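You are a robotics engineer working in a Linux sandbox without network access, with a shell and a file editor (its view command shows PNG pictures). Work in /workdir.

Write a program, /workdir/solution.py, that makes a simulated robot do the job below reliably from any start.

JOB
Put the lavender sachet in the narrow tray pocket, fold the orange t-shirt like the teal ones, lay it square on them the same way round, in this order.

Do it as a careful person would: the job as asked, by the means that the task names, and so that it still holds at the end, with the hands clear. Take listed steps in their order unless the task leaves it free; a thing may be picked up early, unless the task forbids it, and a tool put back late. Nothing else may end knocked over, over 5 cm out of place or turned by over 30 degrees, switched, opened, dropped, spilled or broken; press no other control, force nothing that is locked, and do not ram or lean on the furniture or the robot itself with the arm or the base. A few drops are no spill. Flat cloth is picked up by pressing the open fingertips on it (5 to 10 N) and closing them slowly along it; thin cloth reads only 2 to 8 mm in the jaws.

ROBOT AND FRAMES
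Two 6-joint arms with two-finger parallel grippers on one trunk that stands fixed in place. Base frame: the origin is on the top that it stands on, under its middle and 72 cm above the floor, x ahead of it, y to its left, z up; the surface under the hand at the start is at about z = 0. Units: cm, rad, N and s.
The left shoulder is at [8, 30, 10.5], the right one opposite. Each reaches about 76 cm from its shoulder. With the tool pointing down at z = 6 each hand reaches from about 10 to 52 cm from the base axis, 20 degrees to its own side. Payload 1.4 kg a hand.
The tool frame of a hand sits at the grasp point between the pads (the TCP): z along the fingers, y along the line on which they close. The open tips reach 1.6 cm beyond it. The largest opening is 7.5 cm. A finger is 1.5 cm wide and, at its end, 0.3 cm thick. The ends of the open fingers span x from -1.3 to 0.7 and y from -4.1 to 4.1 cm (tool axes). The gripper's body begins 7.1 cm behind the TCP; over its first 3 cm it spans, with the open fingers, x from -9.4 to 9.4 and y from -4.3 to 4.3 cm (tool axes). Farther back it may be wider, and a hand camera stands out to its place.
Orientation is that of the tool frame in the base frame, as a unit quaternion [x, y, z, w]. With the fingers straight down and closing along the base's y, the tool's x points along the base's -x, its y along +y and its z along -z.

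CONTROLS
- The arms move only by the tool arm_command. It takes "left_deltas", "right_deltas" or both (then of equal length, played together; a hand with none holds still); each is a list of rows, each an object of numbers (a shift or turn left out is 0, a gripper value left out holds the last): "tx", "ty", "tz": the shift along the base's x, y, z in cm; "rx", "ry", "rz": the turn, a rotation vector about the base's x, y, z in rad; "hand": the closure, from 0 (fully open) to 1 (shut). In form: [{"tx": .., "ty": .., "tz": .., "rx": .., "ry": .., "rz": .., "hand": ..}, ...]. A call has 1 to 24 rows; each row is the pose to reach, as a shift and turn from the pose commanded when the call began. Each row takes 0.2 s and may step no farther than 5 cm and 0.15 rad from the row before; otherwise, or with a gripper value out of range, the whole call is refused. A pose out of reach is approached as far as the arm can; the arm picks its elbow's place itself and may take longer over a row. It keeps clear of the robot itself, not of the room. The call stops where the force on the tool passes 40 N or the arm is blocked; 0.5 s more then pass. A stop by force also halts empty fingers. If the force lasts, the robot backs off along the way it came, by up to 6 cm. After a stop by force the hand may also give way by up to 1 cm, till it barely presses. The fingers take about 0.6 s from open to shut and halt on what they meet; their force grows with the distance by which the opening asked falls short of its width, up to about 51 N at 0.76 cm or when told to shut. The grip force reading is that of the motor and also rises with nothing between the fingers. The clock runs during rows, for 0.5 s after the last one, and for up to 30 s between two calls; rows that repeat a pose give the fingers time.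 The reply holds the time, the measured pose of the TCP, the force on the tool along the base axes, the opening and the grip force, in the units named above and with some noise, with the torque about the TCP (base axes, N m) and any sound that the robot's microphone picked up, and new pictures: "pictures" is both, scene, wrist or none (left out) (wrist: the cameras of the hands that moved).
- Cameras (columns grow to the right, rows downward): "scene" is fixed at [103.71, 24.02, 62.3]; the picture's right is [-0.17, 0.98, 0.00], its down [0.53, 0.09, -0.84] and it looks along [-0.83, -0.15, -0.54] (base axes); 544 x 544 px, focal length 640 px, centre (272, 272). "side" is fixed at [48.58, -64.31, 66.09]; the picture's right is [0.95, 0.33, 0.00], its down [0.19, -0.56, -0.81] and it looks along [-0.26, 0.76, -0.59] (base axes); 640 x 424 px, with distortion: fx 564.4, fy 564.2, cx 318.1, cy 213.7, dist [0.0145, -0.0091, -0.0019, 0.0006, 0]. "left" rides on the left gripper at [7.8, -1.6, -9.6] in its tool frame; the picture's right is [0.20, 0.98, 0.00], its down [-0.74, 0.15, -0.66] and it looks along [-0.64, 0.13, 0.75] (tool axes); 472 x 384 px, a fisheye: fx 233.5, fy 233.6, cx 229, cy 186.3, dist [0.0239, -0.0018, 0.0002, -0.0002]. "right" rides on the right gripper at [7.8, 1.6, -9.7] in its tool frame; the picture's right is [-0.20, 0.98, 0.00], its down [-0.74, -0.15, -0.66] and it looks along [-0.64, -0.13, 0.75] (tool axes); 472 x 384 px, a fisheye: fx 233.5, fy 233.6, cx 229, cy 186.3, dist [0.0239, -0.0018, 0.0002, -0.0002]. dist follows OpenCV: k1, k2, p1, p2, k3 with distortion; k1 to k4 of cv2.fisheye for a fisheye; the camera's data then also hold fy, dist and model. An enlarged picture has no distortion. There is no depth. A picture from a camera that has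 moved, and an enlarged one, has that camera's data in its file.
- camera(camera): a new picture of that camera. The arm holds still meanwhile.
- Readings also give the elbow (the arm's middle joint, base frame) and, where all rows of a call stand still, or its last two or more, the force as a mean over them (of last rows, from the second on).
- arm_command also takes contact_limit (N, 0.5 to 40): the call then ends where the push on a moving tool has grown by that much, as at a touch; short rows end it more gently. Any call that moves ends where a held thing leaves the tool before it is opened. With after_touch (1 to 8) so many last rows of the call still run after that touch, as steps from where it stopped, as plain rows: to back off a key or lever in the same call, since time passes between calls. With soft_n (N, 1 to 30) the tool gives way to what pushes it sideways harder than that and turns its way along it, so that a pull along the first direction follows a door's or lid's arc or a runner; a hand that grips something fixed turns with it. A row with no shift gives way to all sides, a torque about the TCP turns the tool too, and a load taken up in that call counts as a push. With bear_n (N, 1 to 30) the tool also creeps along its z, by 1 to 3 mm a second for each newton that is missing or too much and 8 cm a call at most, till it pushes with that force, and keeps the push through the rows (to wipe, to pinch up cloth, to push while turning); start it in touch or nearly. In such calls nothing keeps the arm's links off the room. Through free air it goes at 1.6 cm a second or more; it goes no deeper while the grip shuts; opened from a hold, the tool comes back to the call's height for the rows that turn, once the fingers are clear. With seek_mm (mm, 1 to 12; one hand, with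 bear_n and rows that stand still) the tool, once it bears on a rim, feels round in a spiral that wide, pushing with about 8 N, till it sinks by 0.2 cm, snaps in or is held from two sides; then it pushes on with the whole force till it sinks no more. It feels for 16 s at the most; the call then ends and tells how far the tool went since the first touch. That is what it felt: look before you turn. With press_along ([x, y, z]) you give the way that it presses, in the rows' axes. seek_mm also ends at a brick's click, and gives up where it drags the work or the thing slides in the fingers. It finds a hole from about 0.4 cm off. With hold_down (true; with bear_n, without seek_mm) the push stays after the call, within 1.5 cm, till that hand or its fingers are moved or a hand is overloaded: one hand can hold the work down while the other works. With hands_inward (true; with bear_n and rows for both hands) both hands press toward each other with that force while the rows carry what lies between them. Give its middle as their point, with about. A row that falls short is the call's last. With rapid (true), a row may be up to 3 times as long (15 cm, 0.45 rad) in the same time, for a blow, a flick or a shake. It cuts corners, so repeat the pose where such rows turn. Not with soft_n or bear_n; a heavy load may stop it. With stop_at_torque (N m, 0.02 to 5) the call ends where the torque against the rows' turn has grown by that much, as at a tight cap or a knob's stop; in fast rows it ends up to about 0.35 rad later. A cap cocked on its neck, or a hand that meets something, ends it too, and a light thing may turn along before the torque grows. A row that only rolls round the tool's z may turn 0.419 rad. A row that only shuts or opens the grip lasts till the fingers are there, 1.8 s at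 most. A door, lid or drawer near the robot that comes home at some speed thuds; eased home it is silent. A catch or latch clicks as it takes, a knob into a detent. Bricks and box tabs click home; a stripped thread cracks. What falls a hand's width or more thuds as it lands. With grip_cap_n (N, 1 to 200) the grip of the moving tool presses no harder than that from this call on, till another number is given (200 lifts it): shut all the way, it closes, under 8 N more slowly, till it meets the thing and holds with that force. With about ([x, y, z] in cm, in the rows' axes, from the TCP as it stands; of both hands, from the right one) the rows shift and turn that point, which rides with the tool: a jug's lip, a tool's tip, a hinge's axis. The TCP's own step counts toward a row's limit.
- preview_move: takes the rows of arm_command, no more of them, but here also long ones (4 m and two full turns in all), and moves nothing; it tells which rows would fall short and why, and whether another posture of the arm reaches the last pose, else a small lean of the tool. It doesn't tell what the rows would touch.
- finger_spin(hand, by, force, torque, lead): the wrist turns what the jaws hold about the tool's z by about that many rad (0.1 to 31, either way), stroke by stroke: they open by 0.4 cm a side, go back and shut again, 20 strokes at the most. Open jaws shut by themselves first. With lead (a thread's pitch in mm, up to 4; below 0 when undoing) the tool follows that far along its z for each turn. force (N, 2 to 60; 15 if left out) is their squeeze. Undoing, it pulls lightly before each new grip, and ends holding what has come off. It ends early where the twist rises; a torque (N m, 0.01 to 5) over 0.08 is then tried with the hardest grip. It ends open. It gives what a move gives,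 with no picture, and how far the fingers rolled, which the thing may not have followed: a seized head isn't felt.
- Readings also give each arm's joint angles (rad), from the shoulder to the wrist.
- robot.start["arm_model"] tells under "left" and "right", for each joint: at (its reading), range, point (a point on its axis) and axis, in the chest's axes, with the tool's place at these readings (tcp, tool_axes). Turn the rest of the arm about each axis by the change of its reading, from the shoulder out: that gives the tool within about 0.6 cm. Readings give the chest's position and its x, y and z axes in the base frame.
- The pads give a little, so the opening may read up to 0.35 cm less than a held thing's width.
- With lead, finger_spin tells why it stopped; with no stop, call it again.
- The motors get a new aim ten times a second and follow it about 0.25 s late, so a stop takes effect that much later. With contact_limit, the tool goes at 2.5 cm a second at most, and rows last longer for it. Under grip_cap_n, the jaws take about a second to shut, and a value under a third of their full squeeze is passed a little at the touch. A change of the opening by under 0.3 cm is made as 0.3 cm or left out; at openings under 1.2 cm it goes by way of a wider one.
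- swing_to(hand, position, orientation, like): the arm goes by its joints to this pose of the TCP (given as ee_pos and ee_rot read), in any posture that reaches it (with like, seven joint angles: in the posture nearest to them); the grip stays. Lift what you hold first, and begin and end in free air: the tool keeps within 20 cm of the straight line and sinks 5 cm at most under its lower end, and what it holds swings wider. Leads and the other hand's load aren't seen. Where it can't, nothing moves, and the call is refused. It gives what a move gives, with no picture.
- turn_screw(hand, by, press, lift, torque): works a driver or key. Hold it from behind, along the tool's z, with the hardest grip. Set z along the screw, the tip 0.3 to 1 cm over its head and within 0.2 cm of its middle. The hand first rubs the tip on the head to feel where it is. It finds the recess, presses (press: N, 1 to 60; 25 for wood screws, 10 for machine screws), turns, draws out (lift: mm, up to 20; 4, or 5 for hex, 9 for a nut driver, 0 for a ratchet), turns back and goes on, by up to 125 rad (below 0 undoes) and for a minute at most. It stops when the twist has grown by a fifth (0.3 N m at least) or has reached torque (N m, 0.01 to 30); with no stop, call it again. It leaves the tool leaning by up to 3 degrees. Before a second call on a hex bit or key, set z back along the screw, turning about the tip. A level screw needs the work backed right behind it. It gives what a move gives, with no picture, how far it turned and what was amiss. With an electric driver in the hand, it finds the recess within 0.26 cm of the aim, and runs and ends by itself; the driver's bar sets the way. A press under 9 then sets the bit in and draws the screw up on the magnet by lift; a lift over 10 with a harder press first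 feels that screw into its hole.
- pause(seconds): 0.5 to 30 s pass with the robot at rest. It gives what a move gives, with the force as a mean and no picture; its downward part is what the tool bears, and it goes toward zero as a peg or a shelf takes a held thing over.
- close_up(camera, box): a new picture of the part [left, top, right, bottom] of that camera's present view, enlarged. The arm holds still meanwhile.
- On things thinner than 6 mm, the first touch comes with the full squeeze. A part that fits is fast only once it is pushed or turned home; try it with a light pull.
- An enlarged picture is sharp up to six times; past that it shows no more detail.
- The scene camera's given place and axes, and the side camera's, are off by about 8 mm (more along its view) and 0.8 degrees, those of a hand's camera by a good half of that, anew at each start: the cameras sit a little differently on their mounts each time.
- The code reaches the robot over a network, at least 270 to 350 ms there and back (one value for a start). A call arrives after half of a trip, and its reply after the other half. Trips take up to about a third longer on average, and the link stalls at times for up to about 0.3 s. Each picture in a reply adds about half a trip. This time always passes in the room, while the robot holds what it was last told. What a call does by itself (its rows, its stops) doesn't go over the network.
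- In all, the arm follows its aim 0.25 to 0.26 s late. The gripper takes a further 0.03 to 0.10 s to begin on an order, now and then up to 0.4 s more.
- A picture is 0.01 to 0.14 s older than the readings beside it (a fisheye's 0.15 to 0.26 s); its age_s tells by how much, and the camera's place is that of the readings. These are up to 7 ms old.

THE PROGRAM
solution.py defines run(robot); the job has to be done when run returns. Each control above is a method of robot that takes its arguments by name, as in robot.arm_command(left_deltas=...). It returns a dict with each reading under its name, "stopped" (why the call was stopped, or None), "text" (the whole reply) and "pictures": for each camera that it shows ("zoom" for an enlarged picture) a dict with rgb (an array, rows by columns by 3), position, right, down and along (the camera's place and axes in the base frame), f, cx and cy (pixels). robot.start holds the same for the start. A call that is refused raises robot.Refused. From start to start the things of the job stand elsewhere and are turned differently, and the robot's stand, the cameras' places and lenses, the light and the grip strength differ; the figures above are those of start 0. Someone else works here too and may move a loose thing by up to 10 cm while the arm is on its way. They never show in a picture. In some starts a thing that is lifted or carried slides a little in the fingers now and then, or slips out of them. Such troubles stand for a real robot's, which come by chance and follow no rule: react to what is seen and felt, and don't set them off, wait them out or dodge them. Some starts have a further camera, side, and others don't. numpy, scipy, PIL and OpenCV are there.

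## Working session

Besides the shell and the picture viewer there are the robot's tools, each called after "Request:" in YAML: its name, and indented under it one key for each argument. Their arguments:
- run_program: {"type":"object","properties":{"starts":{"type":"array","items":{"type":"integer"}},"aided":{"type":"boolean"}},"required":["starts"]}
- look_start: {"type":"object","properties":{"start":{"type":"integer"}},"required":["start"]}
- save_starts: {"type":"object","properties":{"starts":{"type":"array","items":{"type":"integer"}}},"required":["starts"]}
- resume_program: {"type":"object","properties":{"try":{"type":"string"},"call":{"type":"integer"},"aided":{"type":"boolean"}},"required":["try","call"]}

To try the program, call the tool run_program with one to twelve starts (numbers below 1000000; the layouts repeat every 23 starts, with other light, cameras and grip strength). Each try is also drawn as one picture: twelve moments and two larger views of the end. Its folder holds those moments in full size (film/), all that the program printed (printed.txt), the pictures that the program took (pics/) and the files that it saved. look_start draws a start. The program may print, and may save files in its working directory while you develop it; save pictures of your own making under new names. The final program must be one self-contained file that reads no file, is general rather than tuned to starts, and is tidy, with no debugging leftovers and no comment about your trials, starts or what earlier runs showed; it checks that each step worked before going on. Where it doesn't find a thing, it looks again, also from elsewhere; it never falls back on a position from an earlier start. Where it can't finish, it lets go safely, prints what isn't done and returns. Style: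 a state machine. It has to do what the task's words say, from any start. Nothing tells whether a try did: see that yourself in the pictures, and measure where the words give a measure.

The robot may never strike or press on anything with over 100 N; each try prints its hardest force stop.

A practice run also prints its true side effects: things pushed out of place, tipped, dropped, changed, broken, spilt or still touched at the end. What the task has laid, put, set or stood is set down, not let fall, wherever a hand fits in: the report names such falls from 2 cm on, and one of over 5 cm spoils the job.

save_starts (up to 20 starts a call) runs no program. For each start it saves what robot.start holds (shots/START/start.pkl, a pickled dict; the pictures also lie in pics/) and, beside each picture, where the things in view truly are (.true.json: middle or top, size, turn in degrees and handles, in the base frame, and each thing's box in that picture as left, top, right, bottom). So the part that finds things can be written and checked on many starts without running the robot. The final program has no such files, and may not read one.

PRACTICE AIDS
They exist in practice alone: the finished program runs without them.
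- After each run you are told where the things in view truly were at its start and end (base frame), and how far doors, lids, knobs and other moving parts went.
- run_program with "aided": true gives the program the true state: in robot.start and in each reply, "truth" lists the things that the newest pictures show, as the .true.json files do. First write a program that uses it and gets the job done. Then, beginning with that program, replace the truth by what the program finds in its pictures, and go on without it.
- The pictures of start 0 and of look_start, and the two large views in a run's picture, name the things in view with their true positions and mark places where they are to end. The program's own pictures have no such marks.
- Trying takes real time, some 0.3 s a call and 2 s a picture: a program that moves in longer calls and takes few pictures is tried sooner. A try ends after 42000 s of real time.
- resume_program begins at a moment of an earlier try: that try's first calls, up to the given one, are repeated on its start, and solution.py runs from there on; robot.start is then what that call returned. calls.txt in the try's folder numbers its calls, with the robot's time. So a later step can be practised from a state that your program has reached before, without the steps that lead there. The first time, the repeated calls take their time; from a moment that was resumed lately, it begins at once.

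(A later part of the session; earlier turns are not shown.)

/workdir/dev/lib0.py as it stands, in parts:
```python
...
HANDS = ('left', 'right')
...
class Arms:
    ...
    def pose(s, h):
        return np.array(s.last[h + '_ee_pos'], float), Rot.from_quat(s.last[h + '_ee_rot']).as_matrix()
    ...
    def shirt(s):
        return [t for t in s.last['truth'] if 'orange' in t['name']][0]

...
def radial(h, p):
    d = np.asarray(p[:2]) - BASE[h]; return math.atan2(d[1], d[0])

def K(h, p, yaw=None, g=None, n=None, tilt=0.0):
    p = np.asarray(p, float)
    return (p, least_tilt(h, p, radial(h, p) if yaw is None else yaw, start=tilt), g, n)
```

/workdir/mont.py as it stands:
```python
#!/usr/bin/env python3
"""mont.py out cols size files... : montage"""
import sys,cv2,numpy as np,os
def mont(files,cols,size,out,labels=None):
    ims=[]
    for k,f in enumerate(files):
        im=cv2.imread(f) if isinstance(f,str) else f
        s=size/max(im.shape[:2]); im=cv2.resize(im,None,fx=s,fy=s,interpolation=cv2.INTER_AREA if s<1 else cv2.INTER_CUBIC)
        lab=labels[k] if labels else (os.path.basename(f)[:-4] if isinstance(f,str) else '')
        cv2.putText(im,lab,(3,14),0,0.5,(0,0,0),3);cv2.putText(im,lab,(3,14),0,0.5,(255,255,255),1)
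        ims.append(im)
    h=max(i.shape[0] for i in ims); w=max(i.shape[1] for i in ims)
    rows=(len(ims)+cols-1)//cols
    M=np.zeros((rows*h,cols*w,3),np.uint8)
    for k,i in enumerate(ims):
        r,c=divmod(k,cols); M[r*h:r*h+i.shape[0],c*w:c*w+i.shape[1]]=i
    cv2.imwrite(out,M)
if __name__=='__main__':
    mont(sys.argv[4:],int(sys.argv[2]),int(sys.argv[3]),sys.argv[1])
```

Request:
run_program:
  starts: [1,3,4,12]
  aided: true

```text
start 1: the program ran to its end; ended at 25 s after 5 calls; force stops 0; side effects: none; picture: runs/005_start1/film.png
truly, at the start (base frame, cm): lavender sachet middle [50.2, 17.1, 1.1], turned 96.0 degrees; narrow tray pocket top [44.6, 34.4, 0.6], turned 84.0 degrees; orange t-shirt middle [34.2, -14.9, 3.2], its own corners (two of the hem, then the upper outer ends) [[42.0, -13.5, 0.1], [34.9, -15.1, 0.1], [28.2, -5.6, 0.1], [40.5, -21.9, 0.1]], the middle of its top edge [25.6, -13.6, 0.5], 21% lying open; laundry tray middle [31.4, 35.8, 1.2], turned 84.0 degrees; folded teal t-shirt middle [28.3, 35.9, 3.7], turned 84.0 degrees; folded teal t-shirt middle [28.2, 36.8, 1.6], turned 83.0 degrees; bulb guard middle [35.7, -28.3, -32.5], turned 90.0 degrees
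truly, at the end (base frame, cm): lavender sachet middle [50.2, 17.1, 1.1], turned 96.0 degrees; narrow tray pocket top [44.6, 34.4, 0.6], turned 84.0 degrees; orange t-shirt middle [27.2, -4.1, 1.4], its own corners (two of the hem, then the upper outer ends) [[40.7, -14.1, 0.2], [41.7, 5.6, 1.2], [20.6, 17.1, 0.7], [25.1, -21.7, 1.0]], the middle of its top edge [30.9, -2.8, 0.2], 45% lying open; folded teal t-shirt middle [28.3, 35.9, 3.7], turned 84.0 degrees; folded teal t-shirt middle [28.2, 36.8, 1.6], turned 83.0 degrees; laundry tray middle [31.4, 35.8, 1.2], turned 84.0 degrees
[3.5 real 38.8] l cmd[29.  -6.9  0.8] at[29.09, -7.2, 2.44] F[4.6, -6.5, 7.5] w7.5 r cmd[ 39.5 -20.8   0.8] at[39.85, -20.74, 2.68] F[0.6, -0.8, 9.4] w7.5  
[12.6 real 357.5] l cmd[29.  -6.9  0.8] at[29.11, -7.53, 2.24] F[-3.2, 3.1, 3.0] w0.47 r cmd[ 39.5 -20.8   0.8] at[39.82, -20.04, 2.53] F[-1.1, 0.3, 7.4] w0.4  
[16.6 real 339.5] l cmd[42.  17.8 42. ] at[41.26, 13.55, 41.22] F[-0.6, -11.6, -0.9] w0.47 r cmd[ 42.  -20.2  42. ] at[41.57, -16.0, 42.86] F[-3.7, 9.4, -6.5] w0.4  
{'name': 'orange t-shirt', 'centre': [43.9, -4.9, 36.9], 'corners': [[38.4, 13.7, 41.7], [40.2, -16.7, 33.8], [48.5, -17.9, 38.8], [45.0, 12.4, 42.8]], 'top_z': 45.8, 'own_corners': [[50.3, -12.5, 21.6], [49.0, 4.9, 25.5], [40.3, 12.6, 40.3], [47.7, -18.1, 38.1]], 'lies_open': 0.17, 'neck': [43.1, -1.1, 30.0]}
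[20.7 real 218.1] l cmd[20.  18.3  4. ] at[21.63, 13.5, 4.54] F[3.1, -9.6, 1.2] w0.47 r cmd[ 20.  -20.7   4. ] at[22.33, -15.78, 4.74] F[4.4, 10.1, 0.9] w0.37  
{'name': 'orange t-shirt', 'centre': [27.3, -5.9, 2.1], 'corners': [[19.1, 13.8, 3.3], [22.5, -20.7, 1.3], [41.4, -16.5, 1.0], [40.7, 5.2, 0.2]], 'top_z': 5.9, 'own_corners': [[41.3, -13.8, 0.2], [40.7, 4.7, 1.3], [20.0, 13.4, 3.3], [27.0, -20.3, 1.6]], 'lies_open': 0.37, 'neck': [30.9, -4.5, 0.2]}
[24.7 real 62.4] l cmd[30. 35. 40.] at[29.84, 35.15, 39.65] F[-1.5, -1.8, -4.9] w7.47 r cmd[ 30. -35.  40.] at[29.79, -34.91, 39.66] F[-0.5, 0.5, -7.1] w7.47  
{'name': 'orange t-shirt', 'centre': [27.2, -4.1, 1.4], 'corners': [[20.3, 18.5, 1.0], [21.6, -21.3, 0.8], [40.6, -16.8, 0.8], [41.8, 6.1, 0.2]], 'top_z': 4.8, 'own_corners': [[40.7, -14.1, 0.2], [41.7, 5.6, 1.2], [20.6, 17.1, 0.7], [25.1, -21.7, 1.0]], 'lies_open': 0.45, 'neck': [30.9, -2.8, 0.2]}

start 3: the program ran to its end; ended at 23 s after 5 calls; force stops 0; side effects: guest tee is still touched; picture: runs/005_start3/film.png
truly, at the start (base frame, cm): lavender sachet middle [48.7, 11.8, 1.1], turned 84.0 degrees; narrow tray pocket top [46.7, 31.2, 0.6], turned 94.0 degrees; orange t-shirt middle [37.5, -20.8, 3.2], its own corners (two of the hem, then the upper outer ends) [[45.4, -20.7, 0.1], [38.1, -21.2, 0.1], [33.0, -10.7, 0.1], [42.6, -28.8, 0.1]], the middle of its top edge [29.2, -18.2, 0.5], 20% lying open; folded teal t-shirt middle [30.4, 29.9, 3.7], turned 94.0 degrees; laundry tray middle [33.5, 30.3, 1.2], turned 94.0 degrees; folded teal t-shirt middle [29.9, 30.0, 1.6], turned 93.0 degrees
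truly, at the end (base frame, cm): lavender sachet middle [48.7, 11.8, 1.1], turned 84.0 degrees; narrow tray pocket top [46.7, 31.2, 0.6], turned 94.0 degrees; orange t-shirt middle [24.4, -17.7, 1.5], its own corners (two of the hem, then the upper outer ends) [[41.1, -20.9, 0.5], [38.4, -6.8, 1.1], [21.9, -1.7, 0.8], [25.3, -28.5, 0.1]], the middle of its top edge [27.1, -14.9, 0.2], 36% lying open; folded teal t-shirt middle [30.4, 29.9, 3.7], turned 94.0 degrees; folded teal t-shirt middle [29.9, 30.0, 1.6], turned 93.0 degrees; laundry tray middle [33.5, 30.3, 1.2], turned 94.0 degrees; rod stand middle [30.5, -15.0, -29.4], turned 90.0 degrees; green draining board middle [30.5, 17.5, -34.9], turned 90.0 degrees; panel rack middle [30.5, -44.3, -34.9], turned 90.0 degrees; dryer lid middle [38.7, -15.0, -34.2], turned 90.0 degrees
[3.7 real 39.8] l cmd[ 33.6 -12.1   0.8] at[33.63, -11.92, 2.38] F[-6.9, 10.1, 1.4] w7.51 r cmd[ 41.8 -27.5   0.8] at[41.97, -27.36, 2.53] F[2.0, 1.1, 9.8] w7.48  
[12.5 real 331.4] l cmd[ 33.6 -12.1   0.8] at[33.86, -12.22, 2.27] F[-1.1, 2.4, 3.2] w0.44 r cmd[ 41.8 -27.5   0.8] at[41.91, -26.55, 2.47] F[1.8, 1.3, 8.9] w0.75  
[16.6 real 278.6] l cmd[42.  12.3 42. ] at[41.15, 8.13, 41.6] F[-3.8, -7.6, -7.5] w0.44 r cmd[ 42.  -25.7  42. ] at[42.12, -21.68, 42.68] F[-3.1, 11.7, -6.0] w0.75  
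{'name': 'orange t-shirt', 'centre': [44.6, -12.0, 35.2], 'corners': [[39.5, 8.8, 40.8], [41.4, -24.0, 33.0], [53.3, -22.0, 28.2], [44.9, 5.9, 42.4]], 'top_z': 44.5, 'own_corners': [[53.5, -20.4, 21.9], [47.2, -2.6, 20.8], [41.3, 7.4, 40.1], [48.9, -21.1, 36.4]], 'lies_open': 0.17, 'neck': [44.3, -8.6, 28.8]}
[20.6 real 228.6] l cmd[20.  12.8  4. ] at[21.36, 6.33, 4.74] F[3.9, -12.8, 0.4] w0.44 r cmd[ 20.  -26.2   4. ] at[22.32, -22.15, 5.13] F[5.4, 9.9, 1.9] w0.75  ["right hand out of reach, approached as far as the arm can: row 15 (row 15: the arm would meet the robot's body; short by 1.3 cm and 0.017 rad)"]
{'name': 'orange t-shirt', 'centre': [25.9, -14.1, 1.9], 'corners': [[19.8, 7.5, 3.3], [17.7, -24.4, 0.6], [40.3, -23.1, 0.8], [40.9, -6.1, 1.1]], 'top_z': 5.5, 'own_corners': [[41.5, -21.2, 0.5], [40.9, -6.1, 1.1], [21.1, 6.7, 3.4], [26.4, -25.2, 0.2]], 'lies_open': 0.36, 'neck': [28.2, -12.4, 0.2]}
[22.2 real 86.0] l cmd[30. 35. 40.] at[19.15, 14.49, 3.48] F[-1.3, -0.5, 0.2] w1.73 r cmd[ 30. -35.  40.] at[21.3, -25.56, 4.72] F[2.0, 1.2, 0.7] w1.77  ["right hand out of reach, approached as far as the arm can: row 1 (row 1: the arm would meet the robot's body; short by 1.6 cm and 0.07 rad)"]
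{'name': 'orange t-shirt', 'centre': [24.4, -17.7, 1.5], 'corners': [[14.9, -5.0, 0.4], [17.2, -27.7, 2.9], [38.8, -24.5, 0.7], [38.4, -6.8, 1.1]], 'top_z': 5.2, 'own_corners': [[41.1, -20.9, 0.5], [38.4, -6.8, 1.1], [21.9, -1.7, 0.8], [25.3, -28.5, 0.1]], 'lies_open': 0.36, 'neck': [27.1, -14.9, 0.2]}

start 4: the simulator could not run this start; take another

start 12: the program ran to its end; ended at 24 s after 5 calls; force stops 0; side effects: none; picture: runs/005_start12/film.png
truly, at the start (base frame, cm): lavender sachet middle [52.0, 20.3, 1.1], turned 111.0 degrees; narrow tray pocket top [45.1, 40.8, 0.6], turned 90.0 degrees; orange t-shirt middle [38.5, -10.6, 3.2], its own corners (two of the hem, then the upper outer ends) [[46.1, -12.9, 0.1], [39.0, -11.1, 0.1], [37.3, 0.4, 0.1], [40.9, -19.7, 0.1]], the middle of its top edge [31.4, -5.5, 0.5], 20% lying open; laundry tray middle [31.9, 40.8, 1.2], turned 90.0 degrees; folded teal t-shirt middle [28.7, 40.6, 3.7], turned 90.0 degrees; folded teal t-shirt middle [28.5, 41.0, 1.6], turned 89.0 degrees
truly, at the end (base frame, cm): lavender sachet middle [52.0, 20.3, 1.1], turned 111.0 degrees; narrow tray pocket top [45.1, 40.8, 0.6], turned 90.0 degrees; orange t-shirt middle [25.1, -1.2, 1.3], its own corners (two of the hem, then the upper outer ends) [[39.6, -15.1, 1.2], [42.4, 5.6, 0.7], [20.8, 20.8, 0.7], [24.3, -15.4, 0.1]], the middle of its top edge [26.0, -0.2, 0.2], 45% lying open; folded teal t-shirt middle [28.7, 40.6, 3.7], turned 90.0 degrees; folded teal t-shirt middle [28.5, 41.0, 1.6], turned 89.0 degrees; laundry tray middle [31.9, 40.8, 1.2], turned 90.0 degrees
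[3.3 real 38.8] l cmd[37.5 -1.1  0.8] at[37.57, -1.22, 2.07] F[1.8, -1.4, 4.4] w7.49 r cmd[ 40.5 -18.2   0.8] at[40.82, -18.01, 2.57] F[3.3, -0.4, 10.3] w7.49  
[12.4 real 503.6] l cmd[37.5 -1.1  0.8] at[37.3, -1.73, 2.07] F[0.7, -2.0, 5.1] w0.47 r cmd[ 40.5 -18.2   0.8] at[40.8, -17.25, 2.55] F[-1.4, 1.6, 7.4] w0.83  
[16.3 real 266.9] l cmd[42. 19. 42.] at[41.33, 14.23, 41.96] F[-6.5, -10.8, -9.6] w0.47 r cmd[ 42. -19.  42.] at[41.3, -14.14, 42.65] F[-5.6, 10.7, -9.3] w0.78  
{'name': 'orange t-shirt', 'centre': [43.9, -4.5, 36.6], 'corners': [[39.1, 14.6, 39.9], [40.4, -16.3, 33.4], [50.9, -14.7, 34.2], [44.8, 13.1, 42.0]], 'top_z': 45.4, 'own_corners': [[50.6, -12.8, 24.6], [46.5, 4.1, 22.2], [41.9, 13.1, 40.6], [47.8, -13.9, 37.7]], 'lies_open': 0.17, 'neck': [43.0, -1.2, 28.8]}
[20.0 real 195.1] l cmd[20.  19.5  4. ] at[22.03, 13.41, 4.64] F[1.9, -11.8, 1.8] w0.47 r cmd[ 20.  -19.5   4. ] at[22.34, -13.28, 5.04] F[4.5, 12.0, 1.8] w0.78  
{'name': 'orange t-shirt', 'centre': [26.6, -5.2, 1.9], 'corners': [[19.0, 14.4, 4.2], [20.8, -18.1, 0.6], [41.8, -15.2, 1.3], [41.3, 4.1, 0.8]], 'top_z': 5.8, 'own_corners': [[41.8, -15.2, 1.3], [41.3, 4.1, 0.8], [21.6, 13.1, 2.8], [26.9, -15.7, 0.6]], 'lies_open': 0.36, 'neck': [27.3, -4.2, 0.2]}
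[23.8 real 87.3] l cmd[30. 35. 40.] at[29.66, 34.91, 39.66] F[-0.7, -2.6, -5.6] w7.49 r cmd[ 30. -35.  40.] at[29.54, -35.0, 39.77] F[-1.7, 2.8, -6.9] w7.49  
{'name': 'orange t-shirt', 'centre': [25.1, -1.2, 1.3], 'corners': [[16.4, 19.8, 1.2], [17.9, -14.8, 2.4], [39.5, -15.4, 0.2], [42.4, 5.6, 0.7]], 'top_z': 5.1, 'own_corners': [[39.6, -15.1, 1.2], [42.4, 5.6, 0.7], [20.8, 20.8, 0.7], [24.3, -15.4, 0.1]], 'lies_open': 0.45, 'neck': [26.0, -0.2, 0.2]}
```

```bash
cd /workdir; ls runs
```

```text
003_start0
004_start0
005_start1
005_start12
005_start3
005_start4
```

```bash
cd /workdir; ls runs/005_start4 runs/005_start1/pics | tr '\n' ' '; cat runs/005_start4/printed.txt | tail -3; python3 mont.py /tmp/m.png 4 480 $(for s in 1 12; do ls runs/005_start$s/pics/*.png | grep -v 000_ ; done | grep -v 002_scene)
```

```text
runs/005_start1/pics: 000_left.json 000_left.png 000_right.json 000_right.png 000_scene.json 000_scene.png 000_side.json 000_side.png 002_left.json 002_left.png 002_right.json 002_right.png 002_scene.json 002_scene.png 003_scene.json 003_scene.png 004_scene.json 004_scene.png 005_left.json 005_left.png 005_right.json 005_right.png 005_scene.json 005_scene.png  runs/005_start4: pics printed.txt solution.py [3.7 real 49.8] l cmd[31.2 -9.3  0.8] at[31.3, -9.62, 2.3] F[3.2, -2.1, 4.5] w7.49 r cmd[ 33.  -26.6   0.8] at[33.33, -26.45, 2.49] F[3.0, -1.0, 11.6] w7.49  
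```

View /tmp/m.png

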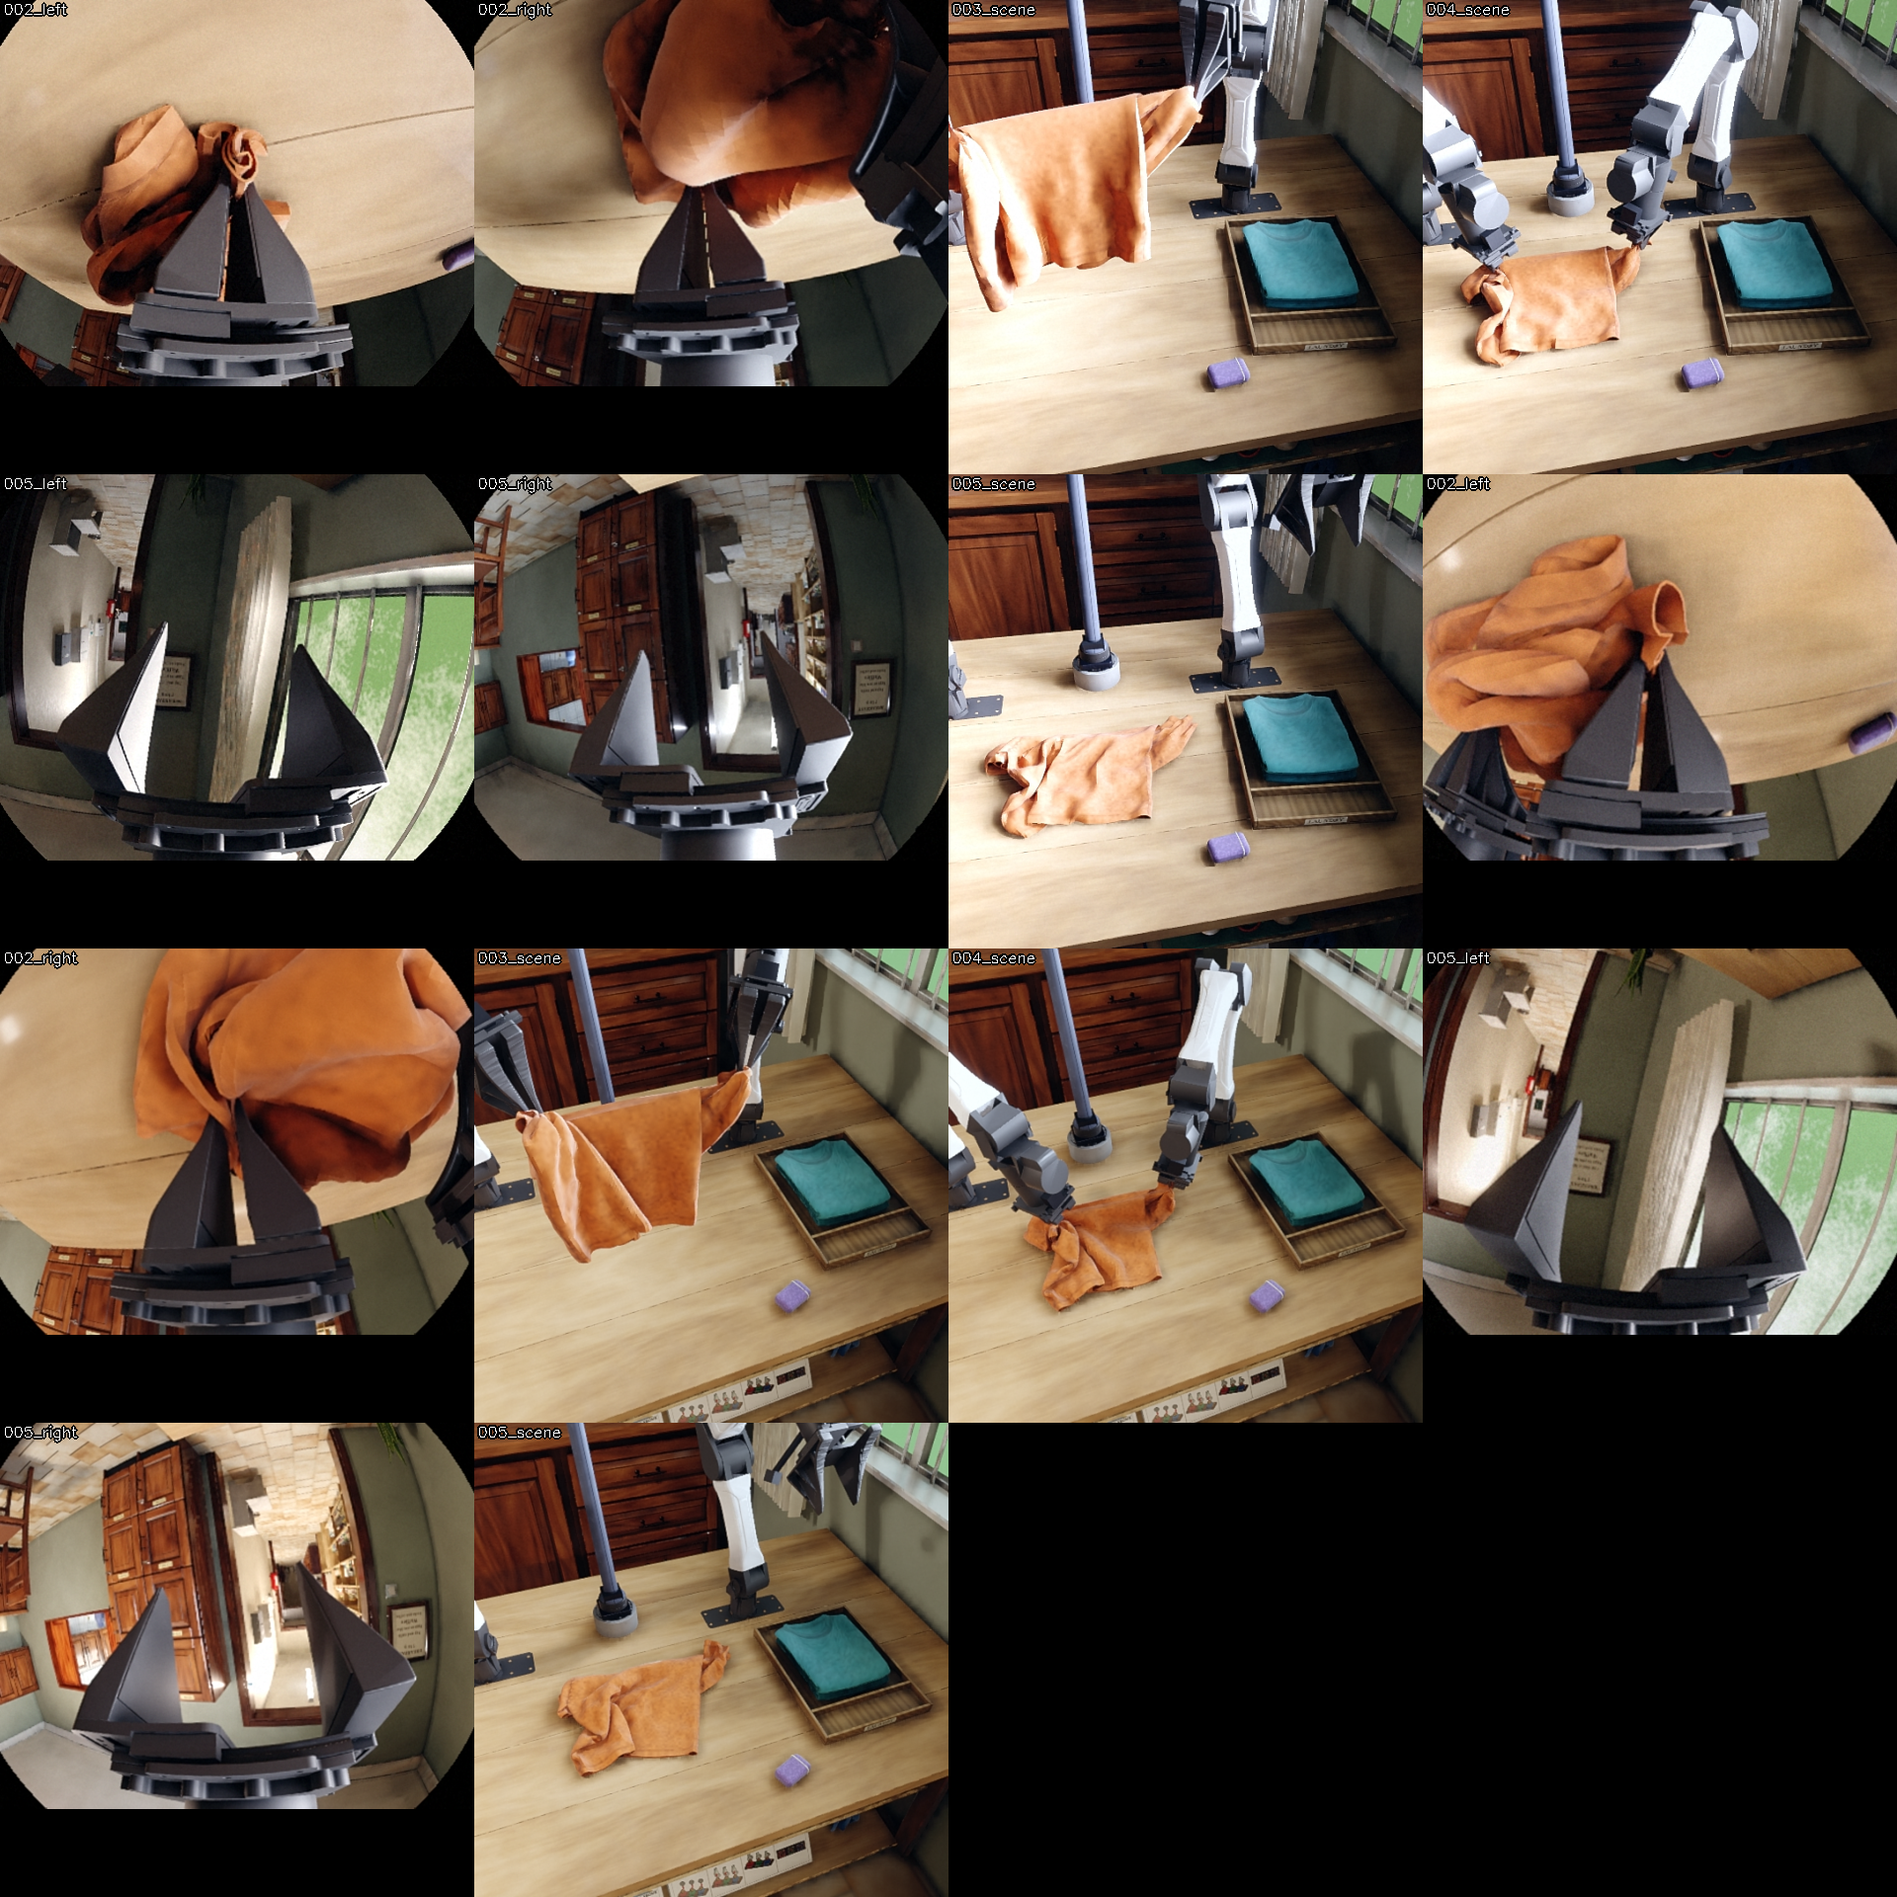

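```bash
cd /workdir; which gcc g++ cc clang rustc; python3 -c "import numba"
cat >> dev/lib0.py <<'EOF'

def wrap(a): return (a + math.pi) % (2 * math.pi) - math.pi

def pick_yaw(h, p, yaw):
    """of yaw and yaw+pi, the one nearer the arm's azimuth"""
    a = radial(h, p)
    return min((yaw, yaw + math.pi), key=lambda y: abs(wrap(y - a)))

def pinch(A, spec, opening=3.5, z=0.7, top=12, nclose=5, pictures=None):
    """spec: hand -> (xy, yaw, tilt)"""
    g = 1 - opening / 7.5; keys = {}
    for h, (xy, yaw, tilt) in spec.items():
        P = lambda zz: [xy[0], xy[1], zz]
        keys[h] = [K(h, P(top), yaw, g=g, tilt=tilt), K(h, P(3.5), yaw, tilt=tilt), K(h, P(z + 0.2), yaw, n=3, tilt=tilt), K(h, P(z + 0.1), yaw, n=1, tilt=tilt),
                   K(h, P(z - 0.2), yaw, g=1, n=nclose, tilt=tilt), K(h, P(z), yaw, n=2, tilt=tilt)]
    return A.run(keys, pictures=pictures)

def start_no():
    import os
    return int(os.getcwd().split('start')[-1].split('_')[0])
EOF
cat > /tmp/e.py <<'EOF'
def run(robot):
    A=Arms(robot); n=start_no()
    order=[0,1,3,4,5,6,8,10,11,12,14,20]; v=order.index(n)
    opening=(3.0,4.5,3.5)[v%3]; along=(v%3==2); full=(v//3)%2
    print('variant',opening,along,full)
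    s=A.shirt(); c=np.array(s['centre']); oc=np.array(s['own_corners'])
    tray=[t for t in robot.start['truth'] if t['name']=='laundry tray'][0]['centre']
    yc=min(0,tray[1]-12-24)
    def spec(h,corner,c,tilt):
        d=c[:2]-corner[:2]; d/=np.linalg.norm(d); p=corner[:2]+1.3*d
        yaw=math.atan2(d[1],d[0])+(math.pi/2 if along else 0)
        return {h:(p,pick_yaw(h,p,yaw),tilt)}
    sp=spec('left',oc[2],c,0 if along else 0.3)
    pinch(A,sp,opening,pictures='wrist')
    p,yaw,tl=sp['left']
    L=lambda *a,**k:K('left',*a,**k)
    if full:
        A.run({'left':[L([*p,6],yaw,tilt=tl,n=2),L([32,yc+2,25]),L([35,yc-3,50]),L([35,yc-3,50.3],n=3),L([35,yc+5,38]),L([35,yc+17,24])]},pictures='scene')
    else:
        A.run({'left':[L([*p,6],yaw,tilt=tl,n=2),L([32,yc+10,18]),L([33,yc+14,30])]},pictures='scene')
    s=A.shirt(); print(s); c=np.array(s['centre']); oc=np.array(s['own_corners'])
    sp=spec('right',oc[3],c,0)
    pinch(A,sp,opening,pictures='wrist')
    p,yaw,tl=sp['right']; sg={'left':1,'right':-1}
    def both(x,w,z,**k): return {h:K(h,[x,yc+sg[h]*w/2,z],**k) for h in HANDS}
    def go(*ks,**kw): return A.run({h:[k[h] for k in ks] for h in HANDS},**kw)
    go({'left':(*A.cmd['left'],None,2),'right':K('right',[*p,6],yaw)},both(33,34,30),both(30,38,46),pictures='scene')
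    w=38
    for i in range(3):
        got=np.linalg.norm(A.pose('left')[0]-A.pose('right')[0]); print('span',w,got,A.shirt())
        if w-got>1.2: break
        w+=3; go(both(30,w,46,n=2))
    w=np.linalg.norm(A.pose('left')[0]-A.pose('right')[0])
    robot.camera(camera='scene')
    go(both(22,w,42),both(24,w,30),both(36,w,15),both(50,w,3.5),pictures='scene'); print(A.shirt())
    go(both(50,w,3.0,g=0.55,n=2),both(50,w,3.2,n=2),both(50,w+2,12),{h:K(h,[25,sg[h]*45,30],g=0) for h in HANDS},pictures='scene'); print(A.shirt())
EOF
cat dev/lib0.py /tmp/e.py > solution.py
```

```text
which: no gcc in (/usr/local/sbin:/usr/local/bin:/usr/sbin:/usr/bin:/sbin:/bin)
which: no g++ in (/usr/local/sbin:/usr/local/bin:/usr/sbin:/usr/bin:/sbin:/bin)
which: no cc in (/usr/local/sbin:/usr/local/bin:/usr/sbin:/usr/bin:/sbin:/bin)
which: no clang in (/usr/local/sbin:/usr/local/bin:/usr/sbin:/usr/bin:/sbin:/bin)
which: no rustc in (/usr/local/sbin:/usr/local/bin:/usr/sbin:/usr/bin:/sbin:/bin)
Traceback (most recent call last):
  File "<string>", line 1, in <module>
    import numba
ModuleNotFoundError: No module named 'numba'
```

Request:
run_program:
  starts: [0,1,3,4,5,6,8,10,11,12,14,20]
  aided: true

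```text
start 0: the program ran to its end; ended at 31 s after 9 calls; force stops 0; side effects: none; picture: runs/006_start0/film.png
truly, at the start (base frame, cm): lavender sachet middle [51.0, 12.0, 1.1], turned 100.0 degrees; narrow tray pocket top [47.3, 30.2, 0.6], turned 91.0 degrees; orange t-shirt middle [28.8, -18.3, 3.2], its own corners (two of the hem, then the upper outer ends) [[36.7, -18.8, 0.1], [29.4, -18.7, 0.1], [25.1, -7.9, 0.1], [33.3, -26.6, 0.1]], the middle of its top edge [20.7, -15.1, 0.5], 21% lying open; folded teal t-shirt middle [30.9, 29.8, 3.7], turned 91.0 degrees; laundry tray middle [34.1, 30.0, 1.2], turned 91.0 degrees; folded teal t-shirt middle [30.6, 30.1, 1.6], turned 90.0 degrees
truly, at the end (base frame, cm): lavender sachet middle [51.6, 12.1, 1.1], turned 105.0 degrees; narrow tray pocket top [47.3, 30.2, 0.6], turned 91.0 degrees; orange t-shirt middle [45.2, -5.3, 1.2], its own corners (two of the hem, then the upper outer ends) [[30.2, -19.0, 0.2], [29.6, 11.9, 0.6], [48.3, 15.4, 2.4], [49.7, -27.1, 0.6]], the middle of its top edge [43.0, -4.9, 0.6], 58% lying open; folded teal t-shirt middle [30.9, 29.8, 3.7], turned 91.0 degrees; folded teal t-shirt middle [30.6, 30.1, 1.6], turned 90.0 degrees; laundry tray middle [34.1, 30.0, 1.2], turned 91.0 degrees
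87.1] r cmd[25.8 -8.2  0.7] at[26.02, -7.95, 1.92] F[1.7, 1.6, 7.7] w0.28  
[18.6 real 187.2] l cmd[30. 13. 46.] at[29.78, 12.58, 45.17] F[-0.1, 1.5, -9.6] w0.35 r cmd[ 30. -25.  46.] at[29.93, -24.91, 45.47] F[-0.9, 1.9, -6.0] w0.28  
span 38 37.491500370083884 {'name': 'orange t-shirt', 'centre': [31.6, -6.0, 36.7], 'corners': [[26.9, 12.3, 45.0], [29.1, -25.2, 42.6], [33.1, -25.6, 41.0], [33.1, 11.5, 43.3]], 'top_z': 47.8, 'own_corners': [[32.6, -19.0, 16.4], [32.1, 8.4, 21.3], [28.5, 11.4, 43.4], [30.6, -24.5, 43.0]], 'lies_open': 0.16, 'neck': [30.6, -4.7, 34.8]}
[20.3 real 67.9] l cmd[30.  14.5 46. ] at[30.22, 13.79, 45.46] F[-1.1, -3.1, -3.4] w0.35 r cmd[ 30.  -26.5  46. ] at[29.99, -26.16, 45.92] F[0.0, 3.5, 0.9] w0.28  
span 41 39.95331025084155 {'name': 'orange t-shirt', 'centre': [32.1, -5.9, 38.0], 'corners': [[27.3, 13.4, 45.3], [29.2, -26.4, 43.0], [32.3, -27.4, 43.1], [31.7, 13.4, 44.4]], 'top_z': 48.1, 'own_corners': [[32.8, -17.9, 17.6], [33.2, 8.4, 22.8], [28.9, 12.6, 43.7], [30.6, -25.8, 43.5]], 'lies_open': 0.17, 'neck': [30.8, -5.2, 36.1]}
[21.6 real 49.2] l cmd[30. 16. 46.] at[29.87, 15.28, 45.59] F[0.8, -3.4, 5.6] w0.35 r cmd[ 30. -28.  46.] at[29.79, -27.38, 45.57] F[0.2, 2.4, -2.9] w0.28  
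span 44 42.660079699878665 {'name': 'orange t-shirt', 'centre': [31.9, -5.3, 39.1], 'corners': [[27.0, 14.9, 45.5], [29.0, -27.5, 42.6], [32.6, -27.6, 42.4], [30.7, 15.2, 44.8]], 'top_z': 48.3, 'own_corners': [[33.1, -17.1, 18.8], [32.2, 12.0, 23.8], [28.6, 14.1, 43.8], [30.5, -27.0, 43.1]], 'lies_open': 0.16, 'neck': [31.0, -4.9, 37.5]}
[26.0 real 145.8] l cmd[50.  15.3  3.5] at[49.52, 14.41, 3.56] F[-8.3, 1.7, -2.5] w0.35 r cmd[ 50.  -27.3   3.5] at[50.06, -26.52, 3.88] F[-10.8, 0.4, -3.2] w0.28  
{'name': 'orange t-shirt', 'centre': [45.1, -5.2, 1.4], 'corners': [[29.5, 11.9, 0.6], [28.3, -19.0, 1.4], [52.8, -26.2, 2.2], [51.2, 14.9, 3.4]], 'top_z': 5.7, 'own_corners': [[30.2, -19.0, 0.2], [29.5, 11.9, 0.6], [47.9, 14.2, 3.4], [48.8, -26.4, 2.2]], 'lies_open': 0.56, 'neck': [43.0, -4.9, 0.6]}
[30.2 real 89.2] l cmd[25. 45. 30.] at[24.78, 45.37, 29.57] F[-1.1, -3.0, -7.0] w7.5 r cmd[ 25. -45.  30.] at[25.42, -45.43, 29.12] F[1.6, -2.1, 2.3] w7.5  
{'name': 'orange t-shirt', 'centre': [45.2, -5.3, 1.2], 'corners': [[28.4, -19.0, 1.4], [49.9, -29.0, 0.8], [51.2, 15.8, 3.2], [29.6, 11.9, 0.6]], 'top_z': 5.9, 'own_corners': [[30.2, -19.0, 0.2], [29.6, 11.9, 0.6], [48.3, 15.4, 2.4], [49.7, -27.1, 0.6]], 'lies_open': 0.58, 'neck': [43.0, -4.9, 0.6]}

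start 1: the program ran to its end; ended at 30 s after 9 calls; force stops 0; side effects: none; picture: runs/006_start1/film.png
truly, at the start (base frame, cm): lavender sachet middle [50.2, 17.1, 1.1], turned 96.0 degrees; narrow tray pocket top [44.6, 34.4, 0.6], turned 84.0 degrees; orange t-shirt middle [34.2, -14.9, 3.2], its own corners (two of the hem, then the upper outer ends) [[42.0, -13.5, 0.1], [34.9, -15.1, 0.1], [28.2, -5.6, 0.1], [40.5, -21.9, 0.1]], the middle of its top edge [25.6, -13.6, 0.5], 21% lying open; laundry tray middle [31.4, 35.8, 1.2], turned 84.0 degrees; folded teal t-shirt middle [28.3, 35.9, 3.7], turned 84.0 degrees; folded teal t-shirt middle [28.2, 36.8, 1.6], turned 83.0 degrees; bulb guard middle [35.7, -28.3, -32.5], turned 90.0 degrees
truly, at the end (base frame, cm): lavender sachet middle [50.6, 17.0, 1.1], turned 96.0 degrees; narrow tray pocket top [44.6, 34.4, 0.6], turned 84.0 degrees; orange t-shirt middle [45.7, 2.1, 1.1], its own corners (two of the hem, then the upper outer ends) [[33.8, -9.0, 0.2], [29.7, 17.0, 0.2], [52.9, 23.6, 1.1], [50.8, -21.8, 1.2]], the middle of its top edge [43.2, 1.9, 0.7], 60% lying open; folded teal t-shirt middle [28.3, 35.9, 3.7], turned 84.0 degrees; folded teal t-shirt middle [28.2, 36.8, 1.6], turned 83.0 degrees; laundry tray middle [31.4, 35.8, 1.2], turned 84.0 degrees
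 real 264.6] r cmd[26.2 -3.3  0.7] at[26.5, -3.22, 1.76] F[0.2, 0.0, 6.0] w0.34  
[18.7 real 178.5] l cmd[30.  18.8 46. ] at[30.22, 18.35, 45.45] F[1.8, 0.7, -4.9] w0.47 r cmd[ 30.  -19.2  46. ] at[30.05, -18.99, 46.11] F[0.0, 1.7, 4.1] w0.34  
span 38 37.346219353503514 {'name': 'orange t-shirt', 'centre': [32.5, 0.9, 38.3], 'corners': [[28.6, 19.5, 43.9], [29.5, -19.5, 44.5], [33.5, -19.4, 43.8], [33.1, 18.8, 45.6]], 'top_z': 48.7, 'own_corners': [[32.7, -11.0, 17.9], [31.1, 8.4, 24.1], [29.3, 18.0, 44.2], [30.2, -19.0, 44.5]], 'lies_open': 0.17, 'neck': [31.7, 1.4, 36.4]}
[20.1 real 53.4] l cmd[30.  20.3 46. ] at[30.28, 19.66, 45.85] F[-1.2, -1.9, -4.1] w0.47 r cmd[ 30.  -20.7  46. ] at[30.01, -20.38, 45.78] F[0.9, 2.7, 5.9] w0.34  
span 41 40.040971516685254 {'name': 'orange t-shirt', 'centre': [32.6, 1.1, 39.3], 'corners': [[28.5, 20.7, 44.4], [29.4, -20.9, 44.1], [33.7, -19.8, 43.2], [33.2, 19.7, 45.7]], 'top_z': 49.1, 'own_corners': [[33.2, -10.0, 18.5], [31.3, 9.6, 24.8], [29.4, 19.3, 44.7], [30.2, -20.4, 44.1]], 'lies_open': 0.16, 'neck': [31.6, 1.3, 37.6]}
[21.3 real 48.0] l cmd[30.  21.8 46. ] at[30.2, 20.85, 45.92] F[-0.1, -3.1, 3.8] w0.47 r cmd[ 30.  -22.2  46. ] at[30.02, -21.33, 45.74] F[0.8, 4.0, 7.9] w0.34  
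span 44 42.1807681295635 {'name': 'orange t-shirt', 'centre': [32.6, 1.4, 39.9], 'corners': [[28.4, 21.9, 44.4], [29.4, -21.8, 44.1], [33.5, -21.0, 44.5], [32.5, 21.2, 46.1]], 'top_z': 49.2, 'own_corners': [[33.5, -9.6, 19.2], [30.8, 11.5, 25.0], [29.3, 20.5, 44.7], [30.2, -21.3, 44.1]], 'lies_open': 0.15, 'neck': [31.7, 1.2, 38.7]}
[25.6 real 157.8] l cmd[50.  20.9  3.5] at[49.46, 20.43, 4.17] F[-10.7, 0.9, -0.3] w0.47 r cmd[ 50.  -21.3   3.5] at[49.92, -20.79, 4.01] F[-6.7, 0.0, -1.7] w0.34  
{'name': 'orange t-shirt', 'centre': [45.2, 1.6, 1.5], 'corners': [[29.3, 17.8, 0.9], [30.6, -12.3, 1.1], [52.8, -20.2, 2.2], [52.7, 19.5, 3.4]], 'top_z': 5.2, 'own_corners': [[33.7, -9.0, 0.2], [29.7, 16.9, 0.2], [47.7, 20.6, 3.6], [48.9, -20.8, 3.0]], 'lies_open': 0.56, 'neck': [43.5, 1.3, 0.6]}
[29.6 real 91.0] l cmd[25. 45. 30.] at[25.22, 45.19, 29.75] F[-0.5, -2.8, -5.2] w7.47 r cmd[ 25. -45.  30.] at[25.43, -45.19, 29.51] F[0.4, 1.2, -4.9] w7.5  
{'name': 'orange t-shirt', 'centre': [45.7, 2.1, 1.1], 'corners': [[31.0, -12.2, 1.2], [52.6, -22.6, 1.4], [54.5, 24.2, 1.2], [29.3, 17.9, 0.8]], 'top_z': 4.8, 'own_corners': [[33.8, -9.0, 0.2], [29.7, 17.0, 0.2], [52.9, 23.6, 1.1], [50.8, -21.8, 1.2]], 'lies_open': 0.6, 'neck': [43.2, 1.9, 0.7]}

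start 3: the program ran to its end; ended at 31 s after 10 calls; force stops 0; side effects: none; picture: runs/006_start3/film.png
truly, at the start (base frame, cm): lavender sachet middle [48.7, 11.8, 1.1], turned 84.0 degrees; narrow tray pocket top [46.7, 31.2, 0.6], turned 94.0 degrees; orange t-shirt middle [37.5, -20.8, 3.2], its own corners (two of the hem, then the upper outer ends) [[45.4, -20.7, 0.1], [38.1, -21.2, 0.1], [33.0, -10.7, 0.1], [42.6, -28.8, 0.1]], the middle of its top edge [29.2, -18.2, 0.5], 20% lying open; folded teal t-shirt middle [30.4, 29.9, 3.7], turned 94.0 degrees; laundry tray middle [33.5, 30.3, 1.2], turned 94.0 degrees; folded teal t-shirt middle [29.9, 30.0, 1.6], turned 93.0 degrees
truly, at the end (base frame, cm): lavender sachet middle [49.6, 11.5, 1.1], turned 87.0 degrees; narrow tray pocket top [46.7, 31.2, 0.6], turned 94.0 degrees; orange t-shirt middle [42.0, -4.6, 1.0], its own corners (two of the hem, then the upper outer ends) [[25.3, -19.4, 1.0], [26.5, 11.5, 0.2], [48.6, 16.4, 1.9], [49.7, -28.4, 0.7]], the middle of its top edge [41.0, -4.5, 0.6], 62% lying open; folded teal t-shirt middle [30.4, 29.9, 3.7], turned 94.0 degrees; folded teal t-shirt middle [29.9, 30.0, 1.6], turned 93.0 degrees; laundry tray middle [33.5, 30.3, 1.2], turned 94.0 degrees
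cmd[ 30.  -24.7  46. ] at[30.07, -24.73, 45.9] F[0.8, 3.1, 6.8] w0.24  
span 38 38.35006779655024 {'name': 'orange t-shirt', 'centre': [32.2, -5.0, 31.6], 'corners': [[30.6, -24.7, 43.8], [34.6, -24.3, 38.6], [32.4, 12.6, 45.3], [29.9, 13.5, 43.8]], 'top_z': 46.5, 'own_corners': [[32.5, -19.3, 12.0], [31.4, 10.7, 14.8], [31.0, 12.3, 44.2], [30.8, -24.6, 43.2]], 'lies_open': 0.19, 'neck': [29.4, -3.8, 30.3]}
[19.6 real 48.2] l cmd[30.  14.8 46. ] at[30.18, 14.6, 45.63] F[-0.5, -1.8, -1.5] w0.2 r cmd[ 30.  -26.2  46. ] at[30.22, -25.99, 45.93] F[0.4, 2.0, 0.0] w0.24  
span 41 40.59112834105502 {'name': 'orange t-shirt', 'centre': [32.1, -5.3, 32.0], 'corners': [[29.9, 14.5, 43.5], [30.8, -25.9, 43.8], [34.9, -25.1, 38.7], [32.5, 13.7, 45.0]], 'top_z': 46.2, 'own_corners': [[33.8, -19.7, 12.3], [31.6, 10.4, 14.5], [31.1, 13.3, 43.9], [31.0, -25.8, 43.3]], 'lies_open': 0.19, 'neck': [32.1, -4.4, 31.0]}
[20.8 real 41.5] l cmd[30.  16.3 46. ] at[30.05, 16.21, 45.88] F[0.2, -3.8, 5.9] w0.2 r cmd[ 30.  -27.7  46. ] at[30.06, -27.43, 45.84] F[-0.5, 0.8, -5.0] w0.24  
span 44 43.64001947753919 {'name': 'orange t-shirt', 'centre': [32.0, -5.1, 33.3], 'corners': [[29.9, 16.1, 43.8], [30.6, -27.2, 43.7], [33.1, -28.1, 44.3], [32.4, 15.4, 45.2]], 'top_z': 46.4, 'own_corners': [[33.2, -19.0, 13.0], [31.5, 10.9, 15.2], [31.0, 15.0, 44.2], [30.8, -27.2, 43.2]], 'lies_open': 0.17, 'neck': [31.7, -4.4, 33.0]}
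[22.0 real 37.5] l cmd[30.  17.8 46. ] at[29.91, 17.43, 45.57] F[0.0, -2.1, 6.8] w0.2 r cmd[ 30.  -29.2  46. ] at[29.8, -28.74, 45.63] F[1.4, 3.2, 6.0] w0.24  
[26.3 real 128.0] l cmd[50.  17.4  3.5] at[49.75, 17.02, 3.89] F[-10.8, 1.7, -3.1] w0.2 r cmd[ 50.  -28.8   3.5] at[49.5, -28.18, 3.84] F[-11.5, 0.5, -3.2] w0.27  
{'name': 'orange t-shirt', 'centre': [41.6, -4.6, 1.2], 'corners': [[26.5, 11.5, 0.2], [25.3, -19.4, 1.0], [51.4, -28.3, 1.4], [50.9, 17.4, 1.3]], 'top_z': 4.6, 'own_corners': [[25.3, -19.4, 1.0], [26.5, 11.5, 0.2], [49.5, 16.8, 1.8], [48.5, -28.0, 2.5]], 'lies_open': 0.59, 'neck': [40.8, -4.6, 0.6]}
[30.3 real 85.3] l cmd[25. 45. 30.] at[25.49, 45.21, 29.65] F[0.1, -1.3, -3.9] w7.51 r cmd[ 25. -45.  30.] at[25.37, -44.78, 29.68] F[0.5, 1.8, -3.5] w7.48  
{'name': 'orange t-shirt', 'centre': [42.0, -4.6, 1.0], 'corners': [[26.5, 11.5, 0.2], [25.3, -19.4, 1.0], [52.5, -28.2, 1.0], [50.6, 15.9, 1.5]], 'top_z': 5.1, 'own_corners': [[25.3, -19.4, 1.0], [26.5, 11.5, 0.2], [48.6, 16.4, 1.9], [49.7, -28.4, 0.7]], 'lies_open': 0.62, 'neck': [41.0, -4.5, 0.6]}

start 4: the program ran to its end; ended at 38 s after 11 calls; force stops 0; side effects: none; picture: runs/006_start4/film.png
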